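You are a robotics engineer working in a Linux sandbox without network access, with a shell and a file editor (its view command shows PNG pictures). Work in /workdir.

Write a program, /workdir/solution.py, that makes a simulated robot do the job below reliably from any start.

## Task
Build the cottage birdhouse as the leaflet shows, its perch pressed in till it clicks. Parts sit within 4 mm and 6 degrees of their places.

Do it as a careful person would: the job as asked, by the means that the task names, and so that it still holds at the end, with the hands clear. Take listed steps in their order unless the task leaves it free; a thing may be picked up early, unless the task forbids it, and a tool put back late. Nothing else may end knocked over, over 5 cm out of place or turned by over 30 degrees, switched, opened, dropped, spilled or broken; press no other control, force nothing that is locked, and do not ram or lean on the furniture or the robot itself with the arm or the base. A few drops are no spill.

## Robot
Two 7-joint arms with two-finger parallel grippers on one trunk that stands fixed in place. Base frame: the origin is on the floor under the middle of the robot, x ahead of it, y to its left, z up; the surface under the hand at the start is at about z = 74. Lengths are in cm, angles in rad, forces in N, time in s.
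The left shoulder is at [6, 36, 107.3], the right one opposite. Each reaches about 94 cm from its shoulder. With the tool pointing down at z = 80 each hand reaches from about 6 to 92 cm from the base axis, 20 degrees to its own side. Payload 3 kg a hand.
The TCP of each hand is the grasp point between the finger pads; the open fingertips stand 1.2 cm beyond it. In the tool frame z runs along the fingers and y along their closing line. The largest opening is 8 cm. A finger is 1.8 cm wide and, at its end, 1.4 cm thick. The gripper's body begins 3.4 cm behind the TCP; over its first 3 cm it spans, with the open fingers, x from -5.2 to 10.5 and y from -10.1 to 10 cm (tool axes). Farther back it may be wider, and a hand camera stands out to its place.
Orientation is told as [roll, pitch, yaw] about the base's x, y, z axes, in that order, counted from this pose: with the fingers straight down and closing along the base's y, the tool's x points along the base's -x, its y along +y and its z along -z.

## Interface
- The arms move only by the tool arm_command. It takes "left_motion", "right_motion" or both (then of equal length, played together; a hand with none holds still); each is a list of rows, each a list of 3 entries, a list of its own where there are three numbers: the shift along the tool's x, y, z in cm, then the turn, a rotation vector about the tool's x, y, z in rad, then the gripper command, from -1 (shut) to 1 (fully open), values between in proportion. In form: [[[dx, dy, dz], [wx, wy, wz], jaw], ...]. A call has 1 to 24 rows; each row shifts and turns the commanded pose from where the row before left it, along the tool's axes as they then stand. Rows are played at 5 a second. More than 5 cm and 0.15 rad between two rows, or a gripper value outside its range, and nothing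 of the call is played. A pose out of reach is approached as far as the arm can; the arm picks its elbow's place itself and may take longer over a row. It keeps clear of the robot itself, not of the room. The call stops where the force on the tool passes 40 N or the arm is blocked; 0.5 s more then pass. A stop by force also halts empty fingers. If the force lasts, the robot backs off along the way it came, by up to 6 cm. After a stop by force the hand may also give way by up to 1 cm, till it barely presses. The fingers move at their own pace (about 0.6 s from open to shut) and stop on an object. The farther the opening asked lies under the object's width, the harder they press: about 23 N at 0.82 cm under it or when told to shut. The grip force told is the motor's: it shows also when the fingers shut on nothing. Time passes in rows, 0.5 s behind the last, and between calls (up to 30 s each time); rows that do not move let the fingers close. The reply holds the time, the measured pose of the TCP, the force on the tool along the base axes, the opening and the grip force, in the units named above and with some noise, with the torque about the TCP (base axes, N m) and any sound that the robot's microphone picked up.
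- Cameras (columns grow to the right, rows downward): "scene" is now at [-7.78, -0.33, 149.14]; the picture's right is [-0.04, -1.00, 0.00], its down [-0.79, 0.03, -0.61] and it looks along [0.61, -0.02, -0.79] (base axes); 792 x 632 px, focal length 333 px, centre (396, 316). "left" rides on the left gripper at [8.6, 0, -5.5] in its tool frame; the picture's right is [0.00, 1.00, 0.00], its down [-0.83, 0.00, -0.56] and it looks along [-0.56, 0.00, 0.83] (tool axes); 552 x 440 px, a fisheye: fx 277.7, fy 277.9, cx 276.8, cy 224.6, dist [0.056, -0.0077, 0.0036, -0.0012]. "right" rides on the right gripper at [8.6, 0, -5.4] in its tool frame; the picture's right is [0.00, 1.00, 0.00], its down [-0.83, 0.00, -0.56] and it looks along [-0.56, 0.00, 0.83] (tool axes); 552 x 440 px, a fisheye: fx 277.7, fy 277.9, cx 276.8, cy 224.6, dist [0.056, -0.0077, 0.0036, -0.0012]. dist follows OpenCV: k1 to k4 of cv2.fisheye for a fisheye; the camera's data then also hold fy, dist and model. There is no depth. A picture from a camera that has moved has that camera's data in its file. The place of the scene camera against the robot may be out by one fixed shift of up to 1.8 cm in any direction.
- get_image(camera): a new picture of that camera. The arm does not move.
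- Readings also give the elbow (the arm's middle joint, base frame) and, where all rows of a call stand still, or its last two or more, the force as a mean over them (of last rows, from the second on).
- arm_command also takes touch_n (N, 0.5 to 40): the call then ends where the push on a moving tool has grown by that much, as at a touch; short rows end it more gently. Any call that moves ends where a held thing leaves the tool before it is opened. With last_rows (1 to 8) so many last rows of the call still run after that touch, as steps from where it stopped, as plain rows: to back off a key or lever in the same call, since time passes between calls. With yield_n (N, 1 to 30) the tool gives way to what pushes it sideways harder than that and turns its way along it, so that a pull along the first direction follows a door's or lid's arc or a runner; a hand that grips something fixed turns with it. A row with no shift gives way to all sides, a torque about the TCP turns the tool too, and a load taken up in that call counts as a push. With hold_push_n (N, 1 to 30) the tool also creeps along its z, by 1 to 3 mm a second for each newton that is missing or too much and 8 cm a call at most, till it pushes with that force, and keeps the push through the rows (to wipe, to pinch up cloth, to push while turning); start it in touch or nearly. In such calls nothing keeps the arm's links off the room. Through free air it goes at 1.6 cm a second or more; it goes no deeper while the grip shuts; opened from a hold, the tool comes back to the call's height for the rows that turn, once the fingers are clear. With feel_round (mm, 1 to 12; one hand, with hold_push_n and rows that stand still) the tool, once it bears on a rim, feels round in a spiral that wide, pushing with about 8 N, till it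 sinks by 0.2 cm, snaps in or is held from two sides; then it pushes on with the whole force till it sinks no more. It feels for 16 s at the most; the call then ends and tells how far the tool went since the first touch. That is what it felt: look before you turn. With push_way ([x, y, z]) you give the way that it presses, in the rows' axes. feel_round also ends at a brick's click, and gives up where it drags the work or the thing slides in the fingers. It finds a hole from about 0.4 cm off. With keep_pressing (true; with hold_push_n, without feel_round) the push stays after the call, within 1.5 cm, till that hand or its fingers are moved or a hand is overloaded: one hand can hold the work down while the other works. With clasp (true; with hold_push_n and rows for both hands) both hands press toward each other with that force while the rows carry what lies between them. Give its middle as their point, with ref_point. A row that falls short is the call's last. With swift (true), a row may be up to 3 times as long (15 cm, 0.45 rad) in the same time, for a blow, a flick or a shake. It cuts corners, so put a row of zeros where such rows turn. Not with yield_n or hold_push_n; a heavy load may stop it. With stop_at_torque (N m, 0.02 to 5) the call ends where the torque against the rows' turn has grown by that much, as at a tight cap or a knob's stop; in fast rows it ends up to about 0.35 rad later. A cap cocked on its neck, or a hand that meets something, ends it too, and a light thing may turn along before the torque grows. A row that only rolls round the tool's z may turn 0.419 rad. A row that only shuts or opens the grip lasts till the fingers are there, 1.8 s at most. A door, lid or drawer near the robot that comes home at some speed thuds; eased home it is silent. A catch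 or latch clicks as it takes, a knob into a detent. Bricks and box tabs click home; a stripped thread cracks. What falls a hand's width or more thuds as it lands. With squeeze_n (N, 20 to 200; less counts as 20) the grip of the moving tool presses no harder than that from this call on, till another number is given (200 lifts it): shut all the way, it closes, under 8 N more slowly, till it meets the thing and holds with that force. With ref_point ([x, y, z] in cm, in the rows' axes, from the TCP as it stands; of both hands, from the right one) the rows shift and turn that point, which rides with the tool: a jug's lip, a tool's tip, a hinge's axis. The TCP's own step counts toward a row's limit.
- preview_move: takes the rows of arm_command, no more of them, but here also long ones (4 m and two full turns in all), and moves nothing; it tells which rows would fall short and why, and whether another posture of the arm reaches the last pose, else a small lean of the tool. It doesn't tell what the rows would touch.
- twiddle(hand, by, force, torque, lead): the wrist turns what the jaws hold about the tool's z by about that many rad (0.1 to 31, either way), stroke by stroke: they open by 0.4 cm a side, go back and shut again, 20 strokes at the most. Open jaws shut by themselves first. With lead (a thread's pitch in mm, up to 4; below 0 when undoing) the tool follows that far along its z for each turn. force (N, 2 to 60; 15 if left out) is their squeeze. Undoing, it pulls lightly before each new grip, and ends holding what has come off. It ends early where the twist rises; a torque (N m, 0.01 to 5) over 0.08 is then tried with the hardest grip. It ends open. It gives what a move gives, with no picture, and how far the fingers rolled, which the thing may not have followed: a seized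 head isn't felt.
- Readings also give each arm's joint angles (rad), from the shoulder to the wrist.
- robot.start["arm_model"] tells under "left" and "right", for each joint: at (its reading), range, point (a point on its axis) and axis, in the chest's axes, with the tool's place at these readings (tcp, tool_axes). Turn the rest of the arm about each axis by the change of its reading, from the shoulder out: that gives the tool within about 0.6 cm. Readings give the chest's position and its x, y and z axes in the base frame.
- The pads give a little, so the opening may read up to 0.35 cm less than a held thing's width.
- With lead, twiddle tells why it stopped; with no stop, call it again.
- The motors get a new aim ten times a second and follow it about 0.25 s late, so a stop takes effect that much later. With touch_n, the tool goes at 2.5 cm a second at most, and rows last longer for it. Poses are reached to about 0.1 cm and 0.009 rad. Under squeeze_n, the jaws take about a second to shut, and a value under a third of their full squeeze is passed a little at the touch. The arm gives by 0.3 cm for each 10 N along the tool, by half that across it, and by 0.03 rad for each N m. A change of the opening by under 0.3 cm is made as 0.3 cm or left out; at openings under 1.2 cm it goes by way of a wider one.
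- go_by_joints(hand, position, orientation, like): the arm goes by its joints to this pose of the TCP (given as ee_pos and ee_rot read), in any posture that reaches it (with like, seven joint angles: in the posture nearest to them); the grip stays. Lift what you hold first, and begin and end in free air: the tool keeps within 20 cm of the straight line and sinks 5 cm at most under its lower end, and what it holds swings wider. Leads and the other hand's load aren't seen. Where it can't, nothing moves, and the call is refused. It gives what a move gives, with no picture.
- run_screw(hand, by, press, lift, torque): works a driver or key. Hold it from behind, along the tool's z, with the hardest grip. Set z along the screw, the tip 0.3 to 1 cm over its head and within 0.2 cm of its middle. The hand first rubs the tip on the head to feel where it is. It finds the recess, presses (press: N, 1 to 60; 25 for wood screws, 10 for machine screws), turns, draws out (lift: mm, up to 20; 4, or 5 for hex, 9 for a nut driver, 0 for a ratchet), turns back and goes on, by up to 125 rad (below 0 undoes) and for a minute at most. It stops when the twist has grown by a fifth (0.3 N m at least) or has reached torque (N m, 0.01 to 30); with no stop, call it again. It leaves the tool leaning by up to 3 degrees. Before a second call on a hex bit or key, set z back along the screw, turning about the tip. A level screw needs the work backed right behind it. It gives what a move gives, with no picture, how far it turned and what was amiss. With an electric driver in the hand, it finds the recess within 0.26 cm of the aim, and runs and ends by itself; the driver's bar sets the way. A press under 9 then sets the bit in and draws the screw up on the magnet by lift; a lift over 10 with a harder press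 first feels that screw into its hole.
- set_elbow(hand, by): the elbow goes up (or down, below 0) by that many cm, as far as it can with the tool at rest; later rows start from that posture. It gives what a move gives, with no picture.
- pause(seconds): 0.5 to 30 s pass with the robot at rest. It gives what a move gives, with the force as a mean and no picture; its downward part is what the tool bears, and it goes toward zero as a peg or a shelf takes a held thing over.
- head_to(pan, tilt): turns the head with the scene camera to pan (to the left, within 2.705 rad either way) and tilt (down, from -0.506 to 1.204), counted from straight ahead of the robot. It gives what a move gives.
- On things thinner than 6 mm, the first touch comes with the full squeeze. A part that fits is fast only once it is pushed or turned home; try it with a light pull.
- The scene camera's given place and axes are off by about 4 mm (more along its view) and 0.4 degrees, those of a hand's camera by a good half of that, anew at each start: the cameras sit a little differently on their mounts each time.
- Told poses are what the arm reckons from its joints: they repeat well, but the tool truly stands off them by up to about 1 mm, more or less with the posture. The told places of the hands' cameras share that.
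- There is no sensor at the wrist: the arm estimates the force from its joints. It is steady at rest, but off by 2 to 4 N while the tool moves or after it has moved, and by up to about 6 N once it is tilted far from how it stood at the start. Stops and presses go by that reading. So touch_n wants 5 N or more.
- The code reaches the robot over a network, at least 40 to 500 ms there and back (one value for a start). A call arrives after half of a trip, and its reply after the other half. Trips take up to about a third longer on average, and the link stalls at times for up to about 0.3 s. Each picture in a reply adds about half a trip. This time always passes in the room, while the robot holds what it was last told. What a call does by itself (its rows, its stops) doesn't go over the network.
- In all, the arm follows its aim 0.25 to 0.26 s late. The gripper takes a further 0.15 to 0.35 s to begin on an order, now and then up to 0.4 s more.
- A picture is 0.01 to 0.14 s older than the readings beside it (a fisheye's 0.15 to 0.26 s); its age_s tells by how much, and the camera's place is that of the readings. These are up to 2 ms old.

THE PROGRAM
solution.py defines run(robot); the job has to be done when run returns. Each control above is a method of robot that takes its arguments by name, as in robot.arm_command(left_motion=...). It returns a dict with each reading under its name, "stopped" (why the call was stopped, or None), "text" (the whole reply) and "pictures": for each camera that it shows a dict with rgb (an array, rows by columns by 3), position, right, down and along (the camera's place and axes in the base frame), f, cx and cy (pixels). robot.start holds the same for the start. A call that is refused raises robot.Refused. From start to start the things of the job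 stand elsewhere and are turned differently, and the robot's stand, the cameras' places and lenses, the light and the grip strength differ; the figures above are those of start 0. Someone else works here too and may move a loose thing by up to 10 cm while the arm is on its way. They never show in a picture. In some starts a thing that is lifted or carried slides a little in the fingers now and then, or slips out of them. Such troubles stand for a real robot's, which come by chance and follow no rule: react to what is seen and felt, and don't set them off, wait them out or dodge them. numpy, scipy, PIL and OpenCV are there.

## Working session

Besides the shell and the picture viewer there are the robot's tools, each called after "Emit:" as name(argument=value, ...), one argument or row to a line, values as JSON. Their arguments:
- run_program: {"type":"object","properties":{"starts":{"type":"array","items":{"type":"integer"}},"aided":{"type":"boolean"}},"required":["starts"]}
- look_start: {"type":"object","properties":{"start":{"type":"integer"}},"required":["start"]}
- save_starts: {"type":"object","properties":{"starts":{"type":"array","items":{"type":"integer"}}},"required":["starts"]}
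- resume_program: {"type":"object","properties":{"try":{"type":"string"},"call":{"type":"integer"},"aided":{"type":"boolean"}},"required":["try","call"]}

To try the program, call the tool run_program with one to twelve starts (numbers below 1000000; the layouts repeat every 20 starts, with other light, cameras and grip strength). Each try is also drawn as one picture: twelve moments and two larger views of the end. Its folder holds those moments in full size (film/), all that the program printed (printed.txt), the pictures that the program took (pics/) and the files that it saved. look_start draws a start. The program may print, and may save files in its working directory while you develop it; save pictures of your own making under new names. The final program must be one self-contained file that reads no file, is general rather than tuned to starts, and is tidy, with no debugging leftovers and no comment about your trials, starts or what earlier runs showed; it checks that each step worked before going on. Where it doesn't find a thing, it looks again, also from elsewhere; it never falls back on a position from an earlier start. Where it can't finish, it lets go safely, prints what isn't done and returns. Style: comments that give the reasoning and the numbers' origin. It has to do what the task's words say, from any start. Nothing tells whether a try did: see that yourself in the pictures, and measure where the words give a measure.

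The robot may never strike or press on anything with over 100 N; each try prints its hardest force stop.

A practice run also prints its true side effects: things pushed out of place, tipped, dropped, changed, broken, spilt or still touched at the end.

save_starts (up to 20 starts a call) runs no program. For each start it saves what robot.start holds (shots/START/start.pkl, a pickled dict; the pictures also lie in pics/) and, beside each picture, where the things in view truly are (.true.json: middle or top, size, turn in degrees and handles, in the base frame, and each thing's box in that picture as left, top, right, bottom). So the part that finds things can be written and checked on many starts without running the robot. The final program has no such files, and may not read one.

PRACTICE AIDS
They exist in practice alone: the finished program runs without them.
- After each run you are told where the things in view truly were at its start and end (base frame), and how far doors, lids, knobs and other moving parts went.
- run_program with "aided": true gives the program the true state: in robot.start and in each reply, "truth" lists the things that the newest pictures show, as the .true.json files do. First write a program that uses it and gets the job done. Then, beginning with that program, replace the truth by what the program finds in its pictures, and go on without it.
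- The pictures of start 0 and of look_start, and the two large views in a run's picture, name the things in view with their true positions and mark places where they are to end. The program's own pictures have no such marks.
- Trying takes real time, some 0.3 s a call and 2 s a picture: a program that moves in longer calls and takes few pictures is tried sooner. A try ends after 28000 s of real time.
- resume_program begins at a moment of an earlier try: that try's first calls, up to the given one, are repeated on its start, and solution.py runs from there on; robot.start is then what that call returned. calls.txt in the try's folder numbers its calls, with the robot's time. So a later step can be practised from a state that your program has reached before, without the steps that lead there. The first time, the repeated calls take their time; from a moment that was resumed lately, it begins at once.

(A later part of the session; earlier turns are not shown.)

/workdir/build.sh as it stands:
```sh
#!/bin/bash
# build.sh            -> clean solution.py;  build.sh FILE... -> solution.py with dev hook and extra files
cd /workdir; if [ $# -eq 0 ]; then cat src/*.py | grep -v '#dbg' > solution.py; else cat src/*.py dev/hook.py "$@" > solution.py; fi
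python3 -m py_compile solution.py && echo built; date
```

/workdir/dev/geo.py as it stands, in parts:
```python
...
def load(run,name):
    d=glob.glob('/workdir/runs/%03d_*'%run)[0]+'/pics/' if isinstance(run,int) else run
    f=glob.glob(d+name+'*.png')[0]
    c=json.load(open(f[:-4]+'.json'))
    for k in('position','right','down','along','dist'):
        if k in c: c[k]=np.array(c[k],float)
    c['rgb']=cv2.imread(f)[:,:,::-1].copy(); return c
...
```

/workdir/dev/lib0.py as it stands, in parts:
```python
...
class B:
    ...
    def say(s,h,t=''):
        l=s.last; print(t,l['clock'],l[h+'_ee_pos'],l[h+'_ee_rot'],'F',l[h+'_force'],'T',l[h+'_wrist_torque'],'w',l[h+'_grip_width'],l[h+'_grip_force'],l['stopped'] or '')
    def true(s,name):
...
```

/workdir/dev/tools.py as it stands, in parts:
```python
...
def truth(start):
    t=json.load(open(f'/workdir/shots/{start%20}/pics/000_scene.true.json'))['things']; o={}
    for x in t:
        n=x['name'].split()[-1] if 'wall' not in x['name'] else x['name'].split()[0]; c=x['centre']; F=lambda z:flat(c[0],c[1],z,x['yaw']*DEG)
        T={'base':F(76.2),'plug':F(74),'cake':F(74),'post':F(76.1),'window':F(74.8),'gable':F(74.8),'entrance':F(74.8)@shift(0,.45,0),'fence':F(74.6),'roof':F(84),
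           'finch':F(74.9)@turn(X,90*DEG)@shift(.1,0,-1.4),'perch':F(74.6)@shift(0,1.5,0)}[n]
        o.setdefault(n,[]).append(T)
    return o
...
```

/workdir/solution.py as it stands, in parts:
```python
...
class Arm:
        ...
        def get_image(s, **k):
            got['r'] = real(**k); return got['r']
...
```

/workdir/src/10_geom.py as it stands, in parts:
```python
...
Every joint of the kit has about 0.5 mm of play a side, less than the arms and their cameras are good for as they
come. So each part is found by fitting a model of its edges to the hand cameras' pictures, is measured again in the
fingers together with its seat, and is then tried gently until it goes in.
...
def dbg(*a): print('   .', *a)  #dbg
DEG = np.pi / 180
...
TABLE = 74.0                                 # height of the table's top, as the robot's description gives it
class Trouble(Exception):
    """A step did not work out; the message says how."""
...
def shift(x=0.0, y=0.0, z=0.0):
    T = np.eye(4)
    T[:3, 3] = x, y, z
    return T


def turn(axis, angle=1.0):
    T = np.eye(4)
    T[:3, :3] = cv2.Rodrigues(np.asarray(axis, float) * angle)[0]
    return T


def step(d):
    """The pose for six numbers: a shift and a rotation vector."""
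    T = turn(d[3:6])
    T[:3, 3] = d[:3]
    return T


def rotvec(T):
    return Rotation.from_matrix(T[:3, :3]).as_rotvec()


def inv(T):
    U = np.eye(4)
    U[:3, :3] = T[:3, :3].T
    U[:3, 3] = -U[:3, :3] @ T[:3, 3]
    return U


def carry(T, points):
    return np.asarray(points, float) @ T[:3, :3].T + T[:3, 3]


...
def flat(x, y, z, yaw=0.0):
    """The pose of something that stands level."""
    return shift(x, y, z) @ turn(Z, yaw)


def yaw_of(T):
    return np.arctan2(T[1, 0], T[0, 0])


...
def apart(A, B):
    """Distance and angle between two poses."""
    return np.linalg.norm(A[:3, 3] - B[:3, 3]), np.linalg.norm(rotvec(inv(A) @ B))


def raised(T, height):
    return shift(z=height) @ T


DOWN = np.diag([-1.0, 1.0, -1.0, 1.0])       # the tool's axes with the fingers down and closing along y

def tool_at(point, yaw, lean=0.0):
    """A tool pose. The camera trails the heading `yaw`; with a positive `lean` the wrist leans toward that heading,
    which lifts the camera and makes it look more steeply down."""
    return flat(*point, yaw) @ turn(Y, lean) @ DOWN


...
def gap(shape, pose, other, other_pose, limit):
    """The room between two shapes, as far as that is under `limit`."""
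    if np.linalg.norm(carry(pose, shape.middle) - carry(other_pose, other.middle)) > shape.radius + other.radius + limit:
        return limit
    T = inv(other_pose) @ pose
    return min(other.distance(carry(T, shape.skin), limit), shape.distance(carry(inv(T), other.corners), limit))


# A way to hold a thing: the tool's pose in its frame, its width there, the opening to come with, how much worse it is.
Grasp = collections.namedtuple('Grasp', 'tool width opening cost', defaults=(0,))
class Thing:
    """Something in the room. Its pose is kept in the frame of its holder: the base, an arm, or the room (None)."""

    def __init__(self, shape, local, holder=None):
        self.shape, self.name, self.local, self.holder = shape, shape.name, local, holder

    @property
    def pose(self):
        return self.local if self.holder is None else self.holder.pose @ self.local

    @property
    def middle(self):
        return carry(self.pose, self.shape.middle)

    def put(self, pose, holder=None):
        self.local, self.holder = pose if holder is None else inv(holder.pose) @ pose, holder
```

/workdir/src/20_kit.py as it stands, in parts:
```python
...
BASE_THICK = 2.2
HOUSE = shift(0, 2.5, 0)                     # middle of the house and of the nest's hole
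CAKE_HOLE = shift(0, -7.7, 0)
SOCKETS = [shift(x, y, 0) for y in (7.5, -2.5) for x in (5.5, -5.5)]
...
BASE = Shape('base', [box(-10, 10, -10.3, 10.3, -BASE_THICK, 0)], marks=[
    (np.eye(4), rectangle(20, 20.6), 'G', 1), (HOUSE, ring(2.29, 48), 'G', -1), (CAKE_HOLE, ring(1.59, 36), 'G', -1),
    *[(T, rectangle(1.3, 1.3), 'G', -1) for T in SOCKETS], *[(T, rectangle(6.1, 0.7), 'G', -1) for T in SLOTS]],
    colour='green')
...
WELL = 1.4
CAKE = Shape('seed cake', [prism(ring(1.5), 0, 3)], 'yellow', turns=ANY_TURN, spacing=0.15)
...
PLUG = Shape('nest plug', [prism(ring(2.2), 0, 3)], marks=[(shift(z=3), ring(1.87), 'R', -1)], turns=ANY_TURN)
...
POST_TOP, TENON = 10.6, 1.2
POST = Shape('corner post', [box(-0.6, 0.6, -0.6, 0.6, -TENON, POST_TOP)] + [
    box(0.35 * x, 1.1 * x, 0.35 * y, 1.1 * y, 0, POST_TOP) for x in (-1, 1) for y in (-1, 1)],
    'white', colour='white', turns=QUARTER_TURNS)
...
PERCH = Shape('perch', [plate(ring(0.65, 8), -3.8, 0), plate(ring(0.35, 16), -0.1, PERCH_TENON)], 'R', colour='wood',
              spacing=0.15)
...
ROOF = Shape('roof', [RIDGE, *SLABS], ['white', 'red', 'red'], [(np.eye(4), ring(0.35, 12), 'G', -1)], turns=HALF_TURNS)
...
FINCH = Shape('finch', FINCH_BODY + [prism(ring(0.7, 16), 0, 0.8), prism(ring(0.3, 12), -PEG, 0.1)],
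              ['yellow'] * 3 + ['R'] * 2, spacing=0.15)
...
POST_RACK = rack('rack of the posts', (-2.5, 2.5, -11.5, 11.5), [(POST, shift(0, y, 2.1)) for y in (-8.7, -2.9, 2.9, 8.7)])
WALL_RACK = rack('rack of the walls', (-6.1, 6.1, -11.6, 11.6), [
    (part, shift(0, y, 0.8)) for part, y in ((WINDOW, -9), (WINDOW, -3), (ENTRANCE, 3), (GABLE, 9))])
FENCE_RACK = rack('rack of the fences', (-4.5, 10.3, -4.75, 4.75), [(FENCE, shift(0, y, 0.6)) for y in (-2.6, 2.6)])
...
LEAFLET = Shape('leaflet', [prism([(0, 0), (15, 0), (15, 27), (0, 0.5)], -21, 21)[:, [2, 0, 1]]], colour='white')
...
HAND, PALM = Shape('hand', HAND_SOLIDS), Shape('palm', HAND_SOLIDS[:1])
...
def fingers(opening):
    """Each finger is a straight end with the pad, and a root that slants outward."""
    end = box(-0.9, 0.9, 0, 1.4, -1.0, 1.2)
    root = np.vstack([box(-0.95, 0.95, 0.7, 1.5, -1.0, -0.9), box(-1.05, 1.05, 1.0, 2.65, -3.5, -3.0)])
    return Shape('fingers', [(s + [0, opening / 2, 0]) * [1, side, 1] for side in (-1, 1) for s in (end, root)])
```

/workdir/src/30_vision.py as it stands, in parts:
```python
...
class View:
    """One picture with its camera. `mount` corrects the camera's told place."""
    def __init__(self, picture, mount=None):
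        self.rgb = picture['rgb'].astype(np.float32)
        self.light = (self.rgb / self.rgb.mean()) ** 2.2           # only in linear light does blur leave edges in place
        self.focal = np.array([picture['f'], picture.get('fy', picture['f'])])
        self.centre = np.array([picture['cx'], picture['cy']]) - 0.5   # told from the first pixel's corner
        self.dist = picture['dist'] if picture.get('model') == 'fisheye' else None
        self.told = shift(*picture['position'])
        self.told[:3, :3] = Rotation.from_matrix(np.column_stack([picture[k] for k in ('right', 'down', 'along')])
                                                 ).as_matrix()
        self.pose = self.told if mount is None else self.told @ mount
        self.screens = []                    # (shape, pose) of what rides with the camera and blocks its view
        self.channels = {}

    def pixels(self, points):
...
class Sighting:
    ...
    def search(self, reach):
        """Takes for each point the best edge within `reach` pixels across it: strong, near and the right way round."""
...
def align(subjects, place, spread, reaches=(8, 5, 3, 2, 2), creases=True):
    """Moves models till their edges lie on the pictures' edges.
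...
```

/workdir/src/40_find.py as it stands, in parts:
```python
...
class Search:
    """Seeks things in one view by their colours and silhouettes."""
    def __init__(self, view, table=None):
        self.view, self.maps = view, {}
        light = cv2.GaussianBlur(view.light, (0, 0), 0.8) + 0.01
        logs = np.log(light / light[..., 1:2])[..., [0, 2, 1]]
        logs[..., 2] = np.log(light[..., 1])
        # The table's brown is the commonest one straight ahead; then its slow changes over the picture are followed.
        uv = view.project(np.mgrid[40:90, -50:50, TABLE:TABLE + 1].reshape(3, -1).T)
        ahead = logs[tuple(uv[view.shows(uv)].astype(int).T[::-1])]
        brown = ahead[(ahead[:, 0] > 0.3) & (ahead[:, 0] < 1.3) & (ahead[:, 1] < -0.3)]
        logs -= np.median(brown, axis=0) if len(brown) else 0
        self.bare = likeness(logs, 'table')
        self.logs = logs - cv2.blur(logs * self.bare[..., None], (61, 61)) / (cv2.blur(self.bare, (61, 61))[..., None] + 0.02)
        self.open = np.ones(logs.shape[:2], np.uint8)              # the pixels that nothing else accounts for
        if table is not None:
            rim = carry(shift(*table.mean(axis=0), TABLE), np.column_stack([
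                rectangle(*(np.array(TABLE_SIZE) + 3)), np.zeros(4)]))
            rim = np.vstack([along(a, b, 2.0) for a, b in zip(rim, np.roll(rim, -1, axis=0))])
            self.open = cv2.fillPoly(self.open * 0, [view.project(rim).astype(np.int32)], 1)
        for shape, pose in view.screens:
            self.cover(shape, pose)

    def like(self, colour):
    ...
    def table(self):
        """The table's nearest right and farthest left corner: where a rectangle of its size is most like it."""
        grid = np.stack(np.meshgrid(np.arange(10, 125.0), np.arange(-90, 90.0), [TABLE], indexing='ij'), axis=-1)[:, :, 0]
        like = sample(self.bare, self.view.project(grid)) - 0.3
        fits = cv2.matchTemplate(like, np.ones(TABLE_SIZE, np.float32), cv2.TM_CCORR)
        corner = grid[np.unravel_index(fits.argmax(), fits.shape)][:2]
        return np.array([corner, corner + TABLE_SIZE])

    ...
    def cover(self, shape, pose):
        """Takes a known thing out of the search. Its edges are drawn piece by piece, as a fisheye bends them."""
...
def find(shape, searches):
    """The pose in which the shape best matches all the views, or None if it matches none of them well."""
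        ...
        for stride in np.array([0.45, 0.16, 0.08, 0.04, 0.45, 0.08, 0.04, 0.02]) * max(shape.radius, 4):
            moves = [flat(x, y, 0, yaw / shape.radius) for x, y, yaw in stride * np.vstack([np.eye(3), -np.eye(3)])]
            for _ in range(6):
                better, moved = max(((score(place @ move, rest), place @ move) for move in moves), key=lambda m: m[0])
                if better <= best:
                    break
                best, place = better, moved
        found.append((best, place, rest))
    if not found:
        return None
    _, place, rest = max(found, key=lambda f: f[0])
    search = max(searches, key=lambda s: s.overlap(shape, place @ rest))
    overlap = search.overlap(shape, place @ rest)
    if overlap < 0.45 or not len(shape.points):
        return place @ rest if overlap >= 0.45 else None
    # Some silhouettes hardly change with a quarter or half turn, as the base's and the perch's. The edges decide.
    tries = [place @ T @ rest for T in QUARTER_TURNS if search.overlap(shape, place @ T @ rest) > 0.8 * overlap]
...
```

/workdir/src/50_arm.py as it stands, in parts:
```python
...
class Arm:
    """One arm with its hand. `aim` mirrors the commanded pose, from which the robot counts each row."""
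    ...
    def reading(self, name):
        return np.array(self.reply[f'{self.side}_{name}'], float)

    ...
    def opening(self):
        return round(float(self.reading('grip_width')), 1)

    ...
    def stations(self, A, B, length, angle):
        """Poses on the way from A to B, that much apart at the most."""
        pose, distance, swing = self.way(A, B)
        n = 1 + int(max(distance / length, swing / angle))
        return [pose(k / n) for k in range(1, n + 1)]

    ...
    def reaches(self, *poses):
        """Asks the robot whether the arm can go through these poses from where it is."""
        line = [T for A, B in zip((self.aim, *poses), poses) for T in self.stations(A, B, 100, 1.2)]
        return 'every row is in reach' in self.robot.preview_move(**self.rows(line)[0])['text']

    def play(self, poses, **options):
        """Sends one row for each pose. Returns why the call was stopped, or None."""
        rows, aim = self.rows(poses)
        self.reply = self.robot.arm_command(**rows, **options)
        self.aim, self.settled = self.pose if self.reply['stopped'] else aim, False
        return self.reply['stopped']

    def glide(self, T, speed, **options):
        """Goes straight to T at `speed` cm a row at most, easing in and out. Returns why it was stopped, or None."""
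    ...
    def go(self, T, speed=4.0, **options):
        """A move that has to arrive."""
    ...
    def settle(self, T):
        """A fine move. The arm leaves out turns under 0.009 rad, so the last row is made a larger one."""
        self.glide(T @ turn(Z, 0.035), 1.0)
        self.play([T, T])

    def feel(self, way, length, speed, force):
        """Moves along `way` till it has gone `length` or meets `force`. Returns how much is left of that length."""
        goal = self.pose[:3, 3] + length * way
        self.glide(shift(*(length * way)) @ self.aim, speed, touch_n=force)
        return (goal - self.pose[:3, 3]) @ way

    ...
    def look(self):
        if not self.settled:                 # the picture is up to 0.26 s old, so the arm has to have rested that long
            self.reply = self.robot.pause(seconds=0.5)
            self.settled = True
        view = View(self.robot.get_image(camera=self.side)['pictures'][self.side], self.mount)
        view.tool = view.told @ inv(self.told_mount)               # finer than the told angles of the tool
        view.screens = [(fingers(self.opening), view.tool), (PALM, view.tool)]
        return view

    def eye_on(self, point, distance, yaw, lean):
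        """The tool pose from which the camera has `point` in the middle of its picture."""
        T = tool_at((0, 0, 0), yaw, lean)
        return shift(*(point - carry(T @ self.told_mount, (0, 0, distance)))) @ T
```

```bash
cd /workdir && cat > src/60_bench.py <<'E'


# ----------------------------------------------------------------------------------------- knowing where things are

# How far a thing may be from where it is thought to be: a shift and a turn along the axes of what carries it.
LYING = (0.3, 0.3, 0.03, 0.002, 0.002, 0.03)           # on the table, it can only slide and turn
HELD = (0.15, 0.03, 0.15, 0.008, 0.02, 0.008)          # between the pads, likewise
SEATED = (0.05, 0.05, 0.03, 0.01, 0.01, 0.04)          # in its seat, it has only the joint's play
KNOWN = (1e-4,) * 6


class Bench:
    """The two arms, and what is known of the things on the table."""

    def __init__(self, robot):
        self.robot, self.things = robot, []
        self.left, self.right = self.arms = Arm(robot, 'left'), Arm(robot, 'right')
        self.base = self.table = None
        self.head_shift = np.zeros(3)        # correction of the scene camera's told place

    def every(self, shape):
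        return [thing for thing in self.things if thing.shape is shape]

    def riders(self, holder):
        return [thing for thing in self.things if thing.holder is holder]

    def overview(self):
        view = View(self.robot.get_image(camera='scene')['pictures']['scene'])
        view.pose = shift(*self.head_shift) @ view.pose
        view.screens = [(shape, arm.pose) for arm in self.arms for shape in (HAND, fingers(arm.opening))]
        return view

    def seek(self, shape, views, known=()):
        """The pose of such a thing in the views, or None. What the `known` things hide is left out."""
        for view in views:
            view.search = view.search or Search(view, self.table)
            view.search.reopen([(thing.shape, thing.pose) for thing in known])
        return find(shape, [view.search for view in views])

    def lookouts(self):
        """Sets of views of the table: first from the side, then with each hand farther in and out."""
        for arm in self.arms:
            self.travel(arm, arm.lookout)
        yield [self.overview(), self.left.look(), self.right.look()]
        for arm, x, y in ((self.right, 48, -12), (self.right, 66, -30), (self.left, 52, 15), (self.right, 44, -55)):
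            self.travel(arm, tool_at((x, y, 107), 0, 25 * DEG))
            view = arm.look()
            self.travel(arm, arm.lookout)
            yield [view]

    def survey(self):
        """Finds everything on the table. Large things go first, so that their colours can't pass for small ones."""
        missing = [BASE, ROOF, WALL_RACK, POST_RACK, FENCE_RACK, LEAFLET, CAKE, FINCH, PLUG, PERCH]
        for views in self.lookouts():
            if self.table is None:
                self.set_head_right(*views)
            for shape in list(missing):
                pose = self.seek(shape, views, self.things)
                if pose is not None:
                    missing.remove(shape)
                    thing = Thing(shape, pose)
                    self.things += [thing] + [Thing(part, T, thing) for part, T in shape.stock]
            if not set(missing) - {LEAFLET}:
                self.base = self.every(BASE)[0]
                return
        raise Trouble('not found: ' + ', '.join(shape.name for shape in missing))

    def set_head_right(self, scene, *hands):
        """The scene camera may be 2 cm off its told place. The base, as the hands see it, shows by how much."""
        pose = self.seek(BASE, hands)
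        if pose is not None:
            x, support = align([(scene, BASE, [])], lambda x: [inv(shift(*x) @ scene.pose) @ pose], [1, 1, 1],
                               (10, 8, 5, 3, 2))
            if support[0] > 0.3:
                self.head_shift, scene.pose = x, shift(*x) @ scene.pose
        self.table = Search(scene).table()

    def measure(self, view, spreads, reaches=(6, 4, 2, 2)):
        """Fits things to a view; `spreads` maps each to how far off it may be. What rides on a thing goes with it.
        Returns for each the share of its edges that the picture bears out, and its new pose in its holder."""
        things = list(spreads)
        frames = [np.eye(4) if thing.holder in self.arms else shift(*carry(thing.local, thing.shape.middle))
                  for thing in things]

        def local(thing, x):
            if thing not in spreads:
                return thing.local
            k = things.index(thing)
            return frames[k] @ step(x[6 * k:6 * k + 6]) @ inv(frames[k]) @ thing.local

        def pose(thing, x):
            if thing.holder in self.arms:
                return (view.tool if thing.holder is view.arm else thing.holder.pose) @ local(thing, x)
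            return local(thing, x) if thing.holder is None else pose(thing.holder, x) @ local(thing, x)

        eye, still = view.pose[:3, 3], np.zeros(6 * len(things))
        subjects = [(view, thing.shape, view.screens + [
            (other.shape, pose(other, still)) for other in self.things if other is not thing and
            np.linalg.norm(other.middle - eye) - other.shape.radius < np.linalg.norm(thing.middle - eye) +
            thing.shape.radius]) for thing in things]
        x, support = align(subjects, lambda x: [inv(view.pose) @ pose(thing, x) for thing in things],
                           np.concatenate(list(spreads.values())), reaches)
        dbg('fit', getattr(view, 'n', ''), *[f'| {t.name} {s:.2f} ' + ' '.join('%.2f' % v for v in x[6 * k:6 * k + 3]) + ' r ' + ' '.join('%d' % (1e3 * v) for v in x[6 * k + 3:6 * k + 6]) for k, (t, s) in enumerate(zip(things, support))])  #dbg
        return {thing: (support[k], local(thing, x)) for k, thing in enumerate(things)}

    def locate(self, view, thing, reaches=(12, 8, 5, 3, 2, 2)):
        """Measures a thing that lies on the table, along with what stands in it. Tells whether it was there."""
        thing.local = levelled(thing.shape, thing.local)
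        fits = self.measure(view, {thing: LYING, **{rider: SEATED for rider in self.riders(thing)}}, reaches)
        if max(support for support, _ in fits.values()) < 0.5:
            return False
        for other, (support, local) in fits.items():
            if other is thing or support > 0.4:
                other.local = local
        return True

    def relocate(self, arm, thing):
        """Measures a thing that lies on the table. If it isn't where it was, it is sought, also from elsewhere."""
        view = arm.look()
        if self.locate(view, thing):
            return
        others = [other for other in self.things if thing not in (other, other.holder)]
        for views in itertools.chain([[view]], self.lookouts()):
            pose = self.seek(thing.shape, views, others)
            if pose is not None:
                thing.local = pose
                return
        raise Trouble(f'the {thing.name} is not to be found')

    def calibrate(self, arm):
        """Finds the true place of a hand's camera from views of the base that it takes from all sides."""
        views, middle = [], self.base.pose[:3, 3].copy()
        for yaw, lean, distance in ((0, 10, 36), (0, 25, 22), (60, 15, 22), (120, 15, 22), (170, 0, 28), (-60, 15, 22),
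                                    (-90, -10, 28), (0, 0, 23)):
            for extra in (0, 5, 10):
                T = arm.eye_on(middle, distance + extra, -arm.sign * yaw * DEG, lean * DEG)
                if self.room(arm, T) > 2.5 and abs(arm.twist(T)[0]) < 150 * DEG and arm.reaches(T):
                    self.travel(arm, T)
                    views.append(arm.look())
                    break
        if len(views) < 3 or not self.locate(views[0], self.base):
            raise Trouble(f'the {arm.side} camera gets no good views of the base')
        pose = levelled(BASE, self.base.pose)
        x, support = align([(view, BASE, view.screens + [(t.shape, t.pose) for t in self.things if t is not self.base])
                            for view in views],
                           lambda x: [inv(view.told @ step(x[6:])) @ pose @ step(x[:6]) for view in views],
                           (0.5, 0.5, 0.1, 0.002, 0.002, 0.03) + (0.3,) * 3 + (0.006,) * 3, (12, 8, 5, 3, 2, 2))
        dbg('calib', arm.side, x.round(3), support.round(2))  #dbg
        if np.median(support) < 0.6:
            raise Trouble(f'the views of the {arm.side} camera do not agree')
        self.base.local, arm.mount = pose @ step(x[:6]), step(x[6:])

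    # ----------------------------------------------------------------------------------------------- moving about

    def room(self, arm, tool, opening=None, spared=(), limit=3.0):
        """The least gap between the hand at `tool`, with what it holds, and all but the `spared` things."""
        bodies = [(HAND, tool), (fingers(arm.opening if opening is None else opening), tool)]
        if arm.load:
            bodies += [(t.shape, tool @ inv(arm.pose) @ t.pose) for t in [arm.load] + self.riders(arm.load)]
        others = [(t.shape, t.pose) for t in self.things if t not in spared and arm not in (t.holder, t.carrier)]
        others += [(HAND, other.aim) for other in self.arms if other is not arm]
        return min([gap(*body, *other, limit) for body in bodies for other in others] +
                   [carry(tool, HAND.corners)[:, 2].min() - TABLE])

    def travel(self, arm, goal):
        """Goes up, across at the lowest height that clears everything by 2 cm, and down to `goal`."""
        start = arm.aim
        if max(apart(start, goal)) < 0.05:
            return
        for height in np.arange(max(start[2, 3], goal[2, 3]), 135, 2.0):
            A, B = raised(start, height - start[2, 3]), raised(goal, height - goal[2, 3])
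            if all(self.room(arm, T) > 2 for T in arm.stations(A, B, 2.5, 0.2)):
                break
        else:
            raise Trouble(f'there is no clear way for the {arm.side} hand')
        for T in (A, B, goal):
            arm.go(T)
E
cat > src/70_job.py <<'E'


# --------------------------------------------------------------------------------------------------------- the job

class Job(Bench):
    """The steps of the leaflet."""

    def options(self, arm, thing, pose, grasp, way=Z):
        """The (cost, tool pose) of each clear way to have the hand on a thing at `pose`, the best first."""
        options = []
        for T in thing.shape.turns:
            tool = pose @ T @ grasp.tool
            twist = abs(arm.twist(tool)[0])
            if twist < 155 * DEG:
                room = min(self.room(arm, shift(*(k * way)) @ tool, grasp.opening, (thing, thing.holder, self.base), 1.5)
                           for k in (0, 2, 5))
                if room > 0.25:
                    options.append((twist ** 2 / 2 + 3 * (1.5 - min(room, 1.5)), tool))
        return sorted(options, key=lambda option: option[0])

    def plan(self, arm, thing, targets, grasps, way=Z):
        """The best way to bring a thing to one of the targets: (grasp, tool pose at the thing, at the target)."""
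        plans = []
        for grasp in grasps:
            picks = self.options(arm, thing, thing.pose, grasp)[:3]
            places = [option for target in targets if picks for option in self.options(arm, thing, target, grasp, way)[:3]]
            plans += [(grasp.cost + a + b, grasp, pick, place) for a, pick in picks for b, place in places]
        for _, grasp, pick, place in sorted(plans, key=lambda plan: plan[0])[:12]:
            if arm.reaches(raised(pick, 8), pick, raised(pick, 8), raised(place, 12), place):
                return grasp, pick, place
        return None

    def fetch(self, arm, thing, targets, grasps=None, way=Z, lift=2.5):
        """Picks a thing up. Returns the pose, of the targets and their equals, that the grip was chosen for."""
        anchor = thing.holder or thing
        for _ in range(4):
            plan = self.plan(arm, thing, targets, grasps or thing.shape.grasps, way)
            if plan is None:
                raise Trouble(f'there is no way to take the {thing.name}')
            grasp, pick, place = plan
            grip, expected = inv(thing.pose) @ pick, thing.pose
            self.travel(arm, raised(pick, 7))
            arm.grip(grasp.opening)
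            self.relocate(arm, anchor)
            if apart(thing.pose, expected)[0] < 0.6 and apart(thing.pose, expected)[1] < 0.15:
                break
        else:
            raise Trouble(f'the {thing.name} does not stay put')
        thing.local = levelled(thing.shape, thing.local) if thing is anchor else thing.local
        pick = upright(thing.pose, expected) @ grip
        arm.settle(raised(pick, 5))
        arm.go(pick, 0.6, touch_n=8)
        arm.grip(0)
        arm.play([arm.aim] * 2)
        dbg('width', thing.name, arm.reading('grip_width'), arm.reading('force'), arm.reading('grip_force'))  #dbg
        if not -0.45 < arm.opening - grasp.width < 0.25:
            arm.grip(grasp.opening)
            raise Trouble(f'the jaws missed the {thing.name}')
        thing.local, thing.holder, arm.load = inv(grip), arm, thing
        arm.go(raised(arm.aim, lift), 0.6)
        return place @ inv(grip)

    def release(self, arm, opening, holder, way=Z, length=6.0):
        thing = arm.load
        thing.put(thing.pose, holder)
        arm.load = None
        arm.grip(opening)
        arm.play([arm.aim] * 2)
        arm.go(shift(*(length * way)) @ arm.aim, 1.5)

    def move(self, arm, thing, targets, grasps=None):
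        """Lays a thing down elsewhere on the table."""
        target = self.fetch(arm, thing, targets, grasps, lift=1.0)
        self.travel(arm, raised(target, 1.0) @ inv(thing.local))
        arm.feel(-Z, 1.05, 0.2, 7)
        self.release(arm, min(arm.opening + 1.4, 7.9), None)
        self.relocate(arm, thing)

    def sight(self, arm, reaches=(6, 4, 2, 2), also=()):
        """Measures the held part and the base in one picture, so that the camera's own errors cancel."""
        view, thing = arm.look(), arm.load
        self.base.local = levelled(BASE, self.base.local)
        fits = self.measure(view, {thing: HELD, self.base: LYING, **{other: SEATED for other in also}}, reaches)
        if fits[thing][0] < 0.3 or fits[self.base][0] < 0.4:
            raise Trouble(f'the {thing.name} or the base is not where it should be')
        for other, (support, local) in fits.items():
            if support > 0.3:
                other.local = local
        return view

    def line_up(self, arm, seat, tip, height, way, also=()):
        """Brings the held part's `tip` to `height` over where it enters. `seat` gives the part's aim in the room."""
        thing = arm.load
        for attempt in range(5):
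            view = self.sight(arm, also=also)
            want, have = shift(*(height * way)) @ seat(), view.tool @ thing.local
            error = carry(want, tip) - carry(have, tip)
            askew = rotvec(want @ inv(have))
            dbg('line_up', error.round(3), askew.round(3))  #dbg
            across = np.linalg.norm(np.cross(error, way))
            if np.linalg.norm(askew) > 0.012 and attempt < 2:
                arm.settle(want @ inv(thing.local))
                continue
            if across > 0.025 or abs(error @ way) > 0.1:
                arm.glide(shift(*error) @ arm.aim, 0.8)
            if across < 0.12:
                return
        raise Trouble(f'the {thing.name} will not line up')

    def insert(self, arm, thing, seat, depth, tip):
        """Puts a part down into its seat on the base, which is `depth` deep."""
        target = self.fetch(arm, thing, [self.base.pose @ seat])
        seat = inv(self.base.pose) @ target
        self.travel(arm, raised(target, depth + 2.5) @ inv(thing.local))
        self.sight(arm, (12, 8, 5, 3, 2))
        arm.settle(raised(self.base.pose @ seat, depth + 0.4) @ inv(thing.local))
        for attempt in range(6):
            self.line_up(arm, lambda: self.base.pose @ seat, tip, depth + 0.4, Z)
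            left = arm.feel(-Z, depth + 0.55, 0.12, 7)
            dbg('left', round(left, 2), arm.reading('force'), arm.reply['stopped'])  #dbg
            if left < 0.4:
                break
            arm.go(raised(arm.aim, depth + 0.55 - left), 0.5)
        else:
            raise Trouble(f'the {thing.name} does not go in')
        self.release(arm, round(arm.opening + 1.4, 1), self.base)
        dbg('rel', (inv(seat) @ thing.local)[:3, 3])  #dbg
        thing.local = seat
        self.locate(arm.look(), self.base)

    def place_base(self):
        self.calibrate(self.right)
        site = flat(54, -2, TABLE + BASE_THICK, -90 * DEG)
        self.move(self.right, self.base, [site])

    def fit_cake(self):
        self.insert(self.right, self.every(CAKE)[0], CAKE_HOLE @ shift(z=-WELL), WELL, (0, 0, 0))

    def fit_plug(self):
        self.insert(self.right, self.every(PLUG)[0], HOUSE @ shift(z=-WELL), WELL, (0, 0, 0))

    def ready_left(self):
        self.travel(self.right, self.right.lookout)
        self.calibrate(self.left)

    def fit_post(self, k):
        post = [t for t in self.every(POST) if t.holder is not self.base][0]
        self.insert(self.left, post, SOCKETS[k], TENON, (0, 0, -TENON))

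    def steps(self):
        return [('survey', self.survey), ('base', self.place_base), ('cake', self.fit_cake), ('plug', self.fit_plug),
                ('left', self.ready_left)] + [(f'post {k}', functools.partial(self.fit_post, k)) for k in range(4)]
E
python3 - <<'E'
p='/workdir/src/10_geom.py'; s=open(p).read()
s=s.replace('''    def put(self, pose, holder=None):''','''    @property
    def carrier(self):
        """What holds its holder."""
        return getattr(self.holder, 'holder', None)

    def put(self, pose, holder=None):''')
s=s.replace('''DOWN = np.diag''','''def upright(T, like):
    """The pose with the place and the yaw of T, but tilted as `like` is."""
    U = turn(Z, rotvec(T @ inv(like))[2]) @ like
    U[:3, 3] = T[:3, 3]
    return U


DOWN = np.diag''')
s=s.replace('''# A way to hold a thing''','''def levelled(shape, pose):
    """The nearest pose in which the shape lies on the table."""
    rest = max(shape.rests, key=lambda rest: rest[2, :3] @ pose[2, :3])
    return flat(*pose[:2, 3], 0, yaw_of(pose @ inv(rest))) @ rest


# A way to hold a thing''')
open(p,'w').write(s)
p='/workdir/src/30_vision.py'; s=open(p).read()
s=s.replace('''        self.channels = {}
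''','''        self.arm = self.tool = self.search = None
        self.channels = {}
''',1)
open(p,'w').write(s)
p='/workdir/src/50_arm.py'; s=open(p).read()
s=s.replace('''        view.tool = view.told @ inv(self.told_mount)               # finer than the told angles of the tool
''','''        view.arm, view.tool = self, view.told @ inv(self.told_mount)       # finer than the told angles of the tool
''',1)
open(p,'w').write(s)
p='/workdir/src/40_find.py'; s=open(p).read()
s=s.replace('''        for shape, pose in view.screens:
            self.cover(shape, pose)
''','''        self.field = self.open

    def reopen(self, known):
        """Leaves all to the search but what the hand and the known things, given as (shape, pose), hide."""
        self.open = self.field.copy()
        for shape, pose in self.view.screens + known:
            self.cover(shape, pose)
''',1)
open(p,'w').write(s)
E
cat > dev/hook.py <<'E'


# ---- development hook: records every view, saves the state after each step, resumes
import pickle as _pk, base64 as _b64, traceback as _tb, time as _time
_LOG = []
_SHAPES = {s.name: s for s in globals().values() if isinstance(s, Shape)}
_JOB = []
def _state(job):
    ix = lambda h: None if h is None else h.side if isinstance(h, Arm) else job.things.index(h)
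    extra = {k: v for k, v in job.__dict__.items() if k not in ('robot', 'things', 'left', 'right', 'arms', 'base') and not callable(v)}
    return dict(things=[(t.name, t.local.copy(), ix(t.holder)) for t in job.things], extra=extra,
                arms=[dict(aim=a.aim.copy(), jaw=a.jaw, mount=a.mount, told_mount=a.told_mount, load=ix(a.load)) for a in job.arms])
def _restore(job, st):
    job.things = [Thing(_SHAPES[n], T) for n, T, _ in st['things']]
    ob = lambda h: None if h is None else getattr(job, h) if isinstance(h, str) else job.things[h]
    for t, (_, _, h) in zip(job.things, st['things']): t.holder = ob(h)
    for a, d in zip(job.arms, st['arms']): a.__dict__.update(d, load=ob(d['load']))
    job.__dict__.update(st['extra']); job.base = (job.every(BASE) or [None])[0]
class _Robot:
    def __init__(s, r): s.r, s.n, s.start, s.last = r, 0, r.start, r.start
    def __getattr__(s, k):
        def f(**a):
            s.n += 1; s.last = getattr(s.r, k)(**a)
            if k == 'get_image': s.image = s.last
            t = s.last.get('text', '')
            if s.last.get('stopped') or 'sound' in t.lower() or 'heard' in t.lower():
                dbg('call', s.n, k, 'stopped:', s.last.get('stopped'), '|', [l[:150] for l in t.split('\n') if ('sound' in l.lower() or 'heard' in l.lower()) and 'truth' not in l])
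            return s.last
        return f
_look0 = Arm.look
def _look(self):
    v = _look0(self); r = self.robot.image
    v.n = len(_LOG); v.truth = r.get('truth')
    _LOG.append(dict(side=self.side, pic={k: x for k, x in r['pictures'][self.side].items() if k != 'rgb'}, opening=self.opening, mount=self.mount, told_mount=self.told_mount,
                     aim=self.aim, pose=self.pose, call=self.robot.n, state=_state(_JOB[0]) if _JOB else None))
    return v
Arm.look = _look
def _save(): _pk.dump(_LOG, open('views.pkl', 'wb'))
np.set_printoptions(precision=3, suppress=True, linewidth=160)
_FROM, _TO, _STATE, _CALL0 = None, None, None, 0
def _dev_run(robot):
    robot = _Robot(robot)
    if _STATE: robot.start = dict(robot.start, pictures={s: robot.r.get_image(camera=s)['pictures'][s] for s in ('left', 'right')}); robot.n = _CALL0 + 2
    job = Job(robot); _JOB.append(job); states = {}
    if _STATE: _restore(job, _pk.loads(_b64.b64decode(_STATE)))
    steps = job.steps(); names = [n for n, _ in steps]
    lo = names.index(_FROM) if _FROM else 0; hi = names.index(_TO) + 1 if _TO else len(names)
    def wrap_step(name, action):
        def f():
            print('==', name, 'call', robot.n, 'clock', job.left.reply['clock'], job.right.reply['clock'], 'cpu', round(_time.process_time()))
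            if name not in states and robot.n:
                job.left.reply = job.right.reply = robot.pause(seconds=0.5)
                states[name] = dict(call=robot.n, state=_state(job)); _pk.dump(states, open('states.pkl', 'wb'))
            action()
        return name, f
    try:
        steps = [wrap_step(*s) for s in steps[lo:hi]]
        if hi < len(names): steps.append(wrap_step(names[hi], lambda: None))
        if hasattr(job, 'work'): job.work(steps)
        else:
            for _, f in steps: f()
    except Exception:
        print(_tb.format_exc()[-1200:])
    finally: _save()
def run(robot): _dev_run(robot)
E
cat > dev/mk.py <<'E'
# mk.py [-f STEP RUNDIR] [-t STEP] [extra files]: dev build; with -f prints the call to resume from
import sys,pickle,base64,subprocess,glob
a=sys.argv[1:]; out=''
if '-f' in a:
    k=a.index('-f'); step,run=a[k+1:k+3]; del a[k:k+3]
    d=glob.glob('/workdir/runs/%s*'%run)[0]; s=pickle.load(open(d+'/states.pkl','rb'))[step]
    out+=f'_FROM={step!r}; _CALL0={s["call"]}; _STATE={base64.b64encode(pickle.dumps(s["state"]))!r}\n'
    print('resume',d.split('/')[-1],'call',s['call'],[l for l in open(d+'/calls.txt') if l.startswith('%d '%s['call'])])
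if '-t' in a:
    k=a.index('-t'); out+=f'_TO={a[k+1]!r}\n'; del a[k:k+2]
open('/workdir/dev/_cfg.py','w').write(out)
subprocess.run(['/workdir/build.sh','dev/_cfg.py',*a])
E
python3 dev/mk.py; python3 - <<'E'
import sys; sys.path.insert(0,'/workdir/dev')
from tools import *
for s in range(20):
    t=truth(s); print(s, 'base',t['base'][0][:2,3],round(yaw_of(t['base'][0])/DEG), *[f"{n} {t[n][0][:2,3].round(0)}" for n in ('perch','finch','cake','plug','roof','window','gable','fence')])
E
```

```text
built
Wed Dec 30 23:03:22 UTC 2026
0 base [65.3  2.4] -2 perch [ 45. -14.] finch [43. -5.] cake [ 32. -14.] plug [ 36. -45.] roof [ 55. -31.] window [31. 21.] gable [49. 21.] fence [ 34. -28.]
1 base [52.7 -8.3] 43 perch [ 35. -20.] finch [29. -9.] cake [ 40. -62.] plug [ 34. -56.] roof [ 61. -36.] window [37. 15.] gable [55. 15.] fence [ 39. -39.]
2 base [51.2 -5.5] 86 perch [30. -9.] finch [ 36. -51.] cake [ 52. -24.] plug [ 44. -58.] roof [ 59. -38.] window [27. 18.] gable [45. 16.] fence [ 30. -37.]
3 base [ 61.3 -14. ] 91 perch [ 41. -13.] finch [45. -3.] cake [ 54. -54.] plug [ 52. -34.] roof [ 69. -42.] window [47. 16.] gable [64. 11.] fence [ 38. -34.]
4 base [65.  -4.3] -33 perch [47. -5.] finch [ 53. -28.] cake [ 40. -35.] plug [ 47. -40.] roof [ 75. -33.] window [42. 26.] gable [60. 27.] fence [ 38. -20.]
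5 base [65.  -7.9] 76 perch [ 49. -17.] finch [ 53. -50.] cake [ 74. -54.] plug [ 56. -57.] roof [ 70. -35.] window [54. 18.] gable [72. 19.] fence [ 48. -30.]
6 base [57.9  8.6] -93 perch [55. -5.] finch [ 52. -28.] cake [ 44. -46.] plug [ 53. -47.] roof [ 72. -18.] window [57. 31.] gable [75. 32.] fence [ 44. -19.]
7 base [66.7  4.7] -90 perch [ 63. -10.] finch [52. -7.] cake [ 46. -42.] plug [ 60. -48.] roof [ 69. -22.] window [62. 26.] gable [79. 25.] fence [ 47. -25.]
8 base [60.3 -5.3] -166 perch [ 40. -14.] finch [40. -2.] cake [ 43. -61.] plug [ 61. -51.] roof [ 74. -33.] window [50. 18.] gable [67. 21.] fence [ 44. -32.]
9 base [66.2 -7.6] -83 perch [ 43. -10.] finch [ 80. -47.] cake [ 43. -47.] plug [ 55. -48.] roof [ 78. -32.] window [53. 16.] gable [70. 18.] fence [ 54. -29.]
10 base [66.  -1.8] -103 perch [ 41. -17.] finch [ 47. -44.] cake [ 43. -47.] plug [ 61. -52.] roof [ 63. -29.] window [44. 20.] gable [62. 21.] fence [ 40. -31.]
11 base [57.5 -8.5] -90 perch [ 41. -20.] finch [ 32. -50.] cake [ 48. -61.] plug [ 52. -26.] roof [ 73. -40.] window [45. 14.] gable [62. 15.] fence [ 42. -39.]
12 base [58.9  6.2] 107 perch [ 49. -13.] finch [ 57. -13.] cake [ 40. -37.] plug [ 64. -37.] roof [ 80. -22.] window [49. 29.] gable [67. 31.] fence [ 50. -28.]
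13 base [72.4 -7.3] -25 perch [ 55. -11.] finch [ 44. -13.] cake [ 43. -57.] plug [ 50. -48.] roof [ 72. -36.] window [59. 17.] gable [77. 21.] fence [ 46. -31.]
14 base [68.1 -7.1] -5 perch [ 51. -16.] finch [ 71. -25.] cake [ 45. -50.] plug [ 43. -57.] roof [ 78. -50.] window [54. 14.] gable [72. 16.] fence [ 55. -40.]
15 base [69.8  6.2] -113 perch [51.  0.] finch [46.  8.] cake [ 46. -41.] plug [ 66. -40.] roof [ 71. -21.] window [52. 30.] gable [69. 28.] fence [ 50. -23.]
16 base [57.1  1.8] -126 perch [ 54. -18.] finch [ 55. -54.] cake [ 71. -55.] plug [ 40. -44.] roof [ 68. -29.] window [43. 25.] gable [60. 24.] fence [ 44. -27.]
17 base [ 64.2 -24.2] 173 perch [ 49. -22.] finch [ 33. -33.] cake [ 36. -53.] plug [ 56. -66.] roof [ 68. -49.] window [41.  4.] gable [58.  8.] fence [ 41. -39.]
18 base [50.9  7.6] 82 perch [47. -6.] finch [ 33. -36.] cake [ 35. -50.] plug [ 39. -37.] roof [ 56. -29.] window [48. 28.] gable [65. 27.] fence [ 35. -20.]
19 base [64.1 -2.5] -114 perch [ 48. -14.] finch [ 61. -22.] cake [ 51. -54.] plug [ 59. -41.] roof [ 78. -32.] window [47. 20.] gable [65. 19.] fence [ 46. -28.]
```

```bash
cd /workdir && sed -i 's/site = flat(54, -2, TABLE + BASE_THICK, -90 \* DEG)/site = flat(*self.base.pose[:2, 3], TABLE + BASE_THICK, -90 * DEG)/' src/70_job.py && python3 dev/mk.py
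```

```text
built
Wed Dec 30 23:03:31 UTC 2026
```

Emit:
run_program(
  starts=[6],
  aided=true,
)

```text
start 6: the program ran to its end; ended at 442 s after 307 calls; force stops 0; side effects: none; picture: runs/012_start6/film.png
truly, at the start (base frame, cm): birdhouse base middle [57.9, 8.6, 75.1], turned -93.0 degrees; nest plug middle [53.3, -47.2, 75.5], turned -28.0 degrees; seed cake middle [43.9, -45.5, 75.5], turned -138.0 degrees; corner post middle [50.7, 44.5, 80.8], turned -83.0 degrees; corner post middle [56.4, 45.3, 80.8], turned -83.0 degrees; corner post middle [62.2, 46.0, 80.8], turned -83.0 degrees; corner post middle [67.9, 46.7, 80.8], turned -83.0 degrees; window wall middle [56.8, 31.2, 80.3], turned -89.0 degrees; window wall middle [62.8, 31.4, 80.3], turned -89.0 degrees; entrance wall middle [68.4, 31.5, 82.9], turned -89.0 degrees; gable wall middle [74.6, 31.6, 82.9], turned -89.0 degrees; picket fence middle [44.0, -19.2, 77.4], turned -91.0 degrees; picket fence middle [49.2, -19.2, 77.4], turned -91.0 degrees; birdhouse roof middle [72.2, -17.8, 79.0], turned -109.0 degrees; carved finch middle [53.6, -28.5, 74.9], turned 58.0 degrees; perch middle [53.2, -5.2, 74.6], turned -65.0 degrees
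truly, at the end (base frame, cm): birdhouse base middle [57.8, 8.5, 75.1], turned -90.0 degrees; nest plug middle [60.3, 8.5, 76.3], turned 11.0 degrees; seed cake middle [50.1, 8.4, 76.3], turned -78.0 degrees; corner post middle [55.2, 14.1, 80.8], turned 180.0 degrees; corner post middle [55.3, 3.0, 80.8], turned -180.0 degrees; corner post middle [65.3, 14.1, 80.8], turned -180.0 degrees; corner post middle [65.3, 3.1, 80.8], turned 180.0 degrees; window wall middle [56.8, 31.2, 80.3], turned -89.0 degrees; window wall middle [62.8, 31.4, 80.3], turned -89.0 degrees; entrance wall middle [68.4, 31.5, 82.9], turned -89.0 degrees; gable wall middle [74.6, 31.6, 82.9], turned -89.0 degrees; picket fence middle [44.0, -19.2, 77.4], turned -91.0 degrees; picket fence middle [49.2, -19.2, 77.4], turned -91.0 degrees; birdhouse roof middle [72.2, -17.8, 79.0], turned -109.0 degrees; carved finch middle [53.6, -28.5, 74.9], turned 58.0 degrees; perch middle [53.2, -5.2, 74.6], turned -65.0 degrees
0 0.00 r 0 0 0
== post 1 call 218 clock 309.8 265.0 cpu 11
   . fit 37 | rack of the posts 1.00 0.00 -0.02 -0.02 r 0 0 0 | corner post 0.83 0.01 -0.00 -0.00 r 0 -1 -1 | corner post 0.74 -0.00 0.00 -0.00 r 0 0 0 | corner post 0.00 0.00 0.00 0.00 r 0 0 0
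   . width corner post 2.2 [ 1.6 -0.5  0.8] 32.0
   . fit 38 | corner post 0.85 -0.02 0.03 0.08 r 0 0 0 | base 1.00 -0.02 -0.01 -0.05 r 0 -1 0
   . fit 39 | corner post 0.84 -0.01 0.01 0.02 r 1 -1 0 | base 1.00 0.00 -0.02 -0.05 r 0 0 0
   . line_up [ 0.085  0.064 -0.026] [-0.003 -0.005  0.008]
   . left -0.04 [ 0.2 -0.2  1.5] None
   . rel [ 0.029 -0.051 -0.159]
   . fit 40 | base 1.00 0.02 -0.00 -0.08 r 0 0 0 | corner post 1.00 -0.02 -0.00 -0.02 r 0 -4 0 | corner post 0.93 -0.02 0.02 -0.02 r -2 -12 -7 | seed cake 0.99 -0.00 -0.01 0.00 r 0 -1 -1 | nest plug 1.00 0.01 -0.01 0.00 r 0 -1 0
== post 2 call 248 clock 354.8 311.2 cpu 11
   . fit 41 | rack of the posts 1.00 0.04 0.02 -0.04 r 0 0 0 | corner post 0.90 -0.01 -0.00 -0.01 r -4 0 3 | corner post 0.73 -0.01 0.01 -0.00 r -2 0 -2
   . width corner post 2.2 [ 0.2 -0.2  0.3] 31.9
   . fit 42 | corner post 0.88 -0.00 0.03 0.08 r -1 0 0 | base 1.00 0.01 0.06 -0.06 r 0 0 0
   . fit 43 | corner post 0.88 -0.01 0.00 0.00 r 0 0 0 | base 1.00 -0.01 -0.00 -0.04 r 0 0 0
   . line_up [ 0.063  0.102 -0.083] [ 0.001 -0.001  0.   ]
   . left 0.04 [0.1 1.1 0.3] None
   . rel [ 0.005 -0.068 -0.133]
   . fit 44 | base 1.00 0.01 0.01 -0.08 r 1 0 -1 | corner post 0.90 0.02 -0.01 -0.01 r 7 6 -25 | corner post 0.95 0.03 0.00 -0.00 r 0 8 6 | corner post 0.95 -0.02 0.00 -0.02 r 0 -11 -3 | seed cake 1.00 0.01 0.02 -0.00 r -1 0 0 | nest plug 1.00 -0.00 -0.00 0.00 r 1 0 0
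== post 3 call 278 clock 399.7 356.2 cpu 12
   . fit 45 | rack of the posts 1.00 0.00 -0.04 -0.02 r 0 0 0 | corner post 0.93 -0.02 -0.01 -0.01 r -2 3 -3
   . width corner post 2.2 [1.  0.  1.1] 32.1
   . fit 46 | corner post 0.86 -0.01 0.03 0.10 r -2 0 1 | base 1.00 0.01 -0.03 -0.06 r 0 0 0
   . fit 47 | corner post 0.88 -0.03 0.00 0.01 r 1 1 0 | base 1.00 -0.01 -0.00 -0.04 r 0 0 0
   . line_up [-0.014  0.045 -0.078] [-0.003  0.     0.004]
   . left 0.07 [ 0.6 -0.6 -0.2] None
   . rel [-0.02  -0.044 -0.11 ]
   . fit 48 | base 1.00 -0.00 0.01 -0.08 r 0 0 0 | corner post 0.85 -0.00 -0.00 -0.00 r 0 -1 22 | corner post 0.88 -0.02 -0.01 -0.02 r 6 0 -25 | corner post 1.00 -0.01 0.01 -0.01 r 0 -3 5 | corner post 0.85 -0.02 0.01 -0.02 r 0 -8 13 | seed cake 0.92 0.00 -0.00 0.00 r 0 0 1 | nest plug 1.00 0.00 0.01 0.00 r 0 0 0
```

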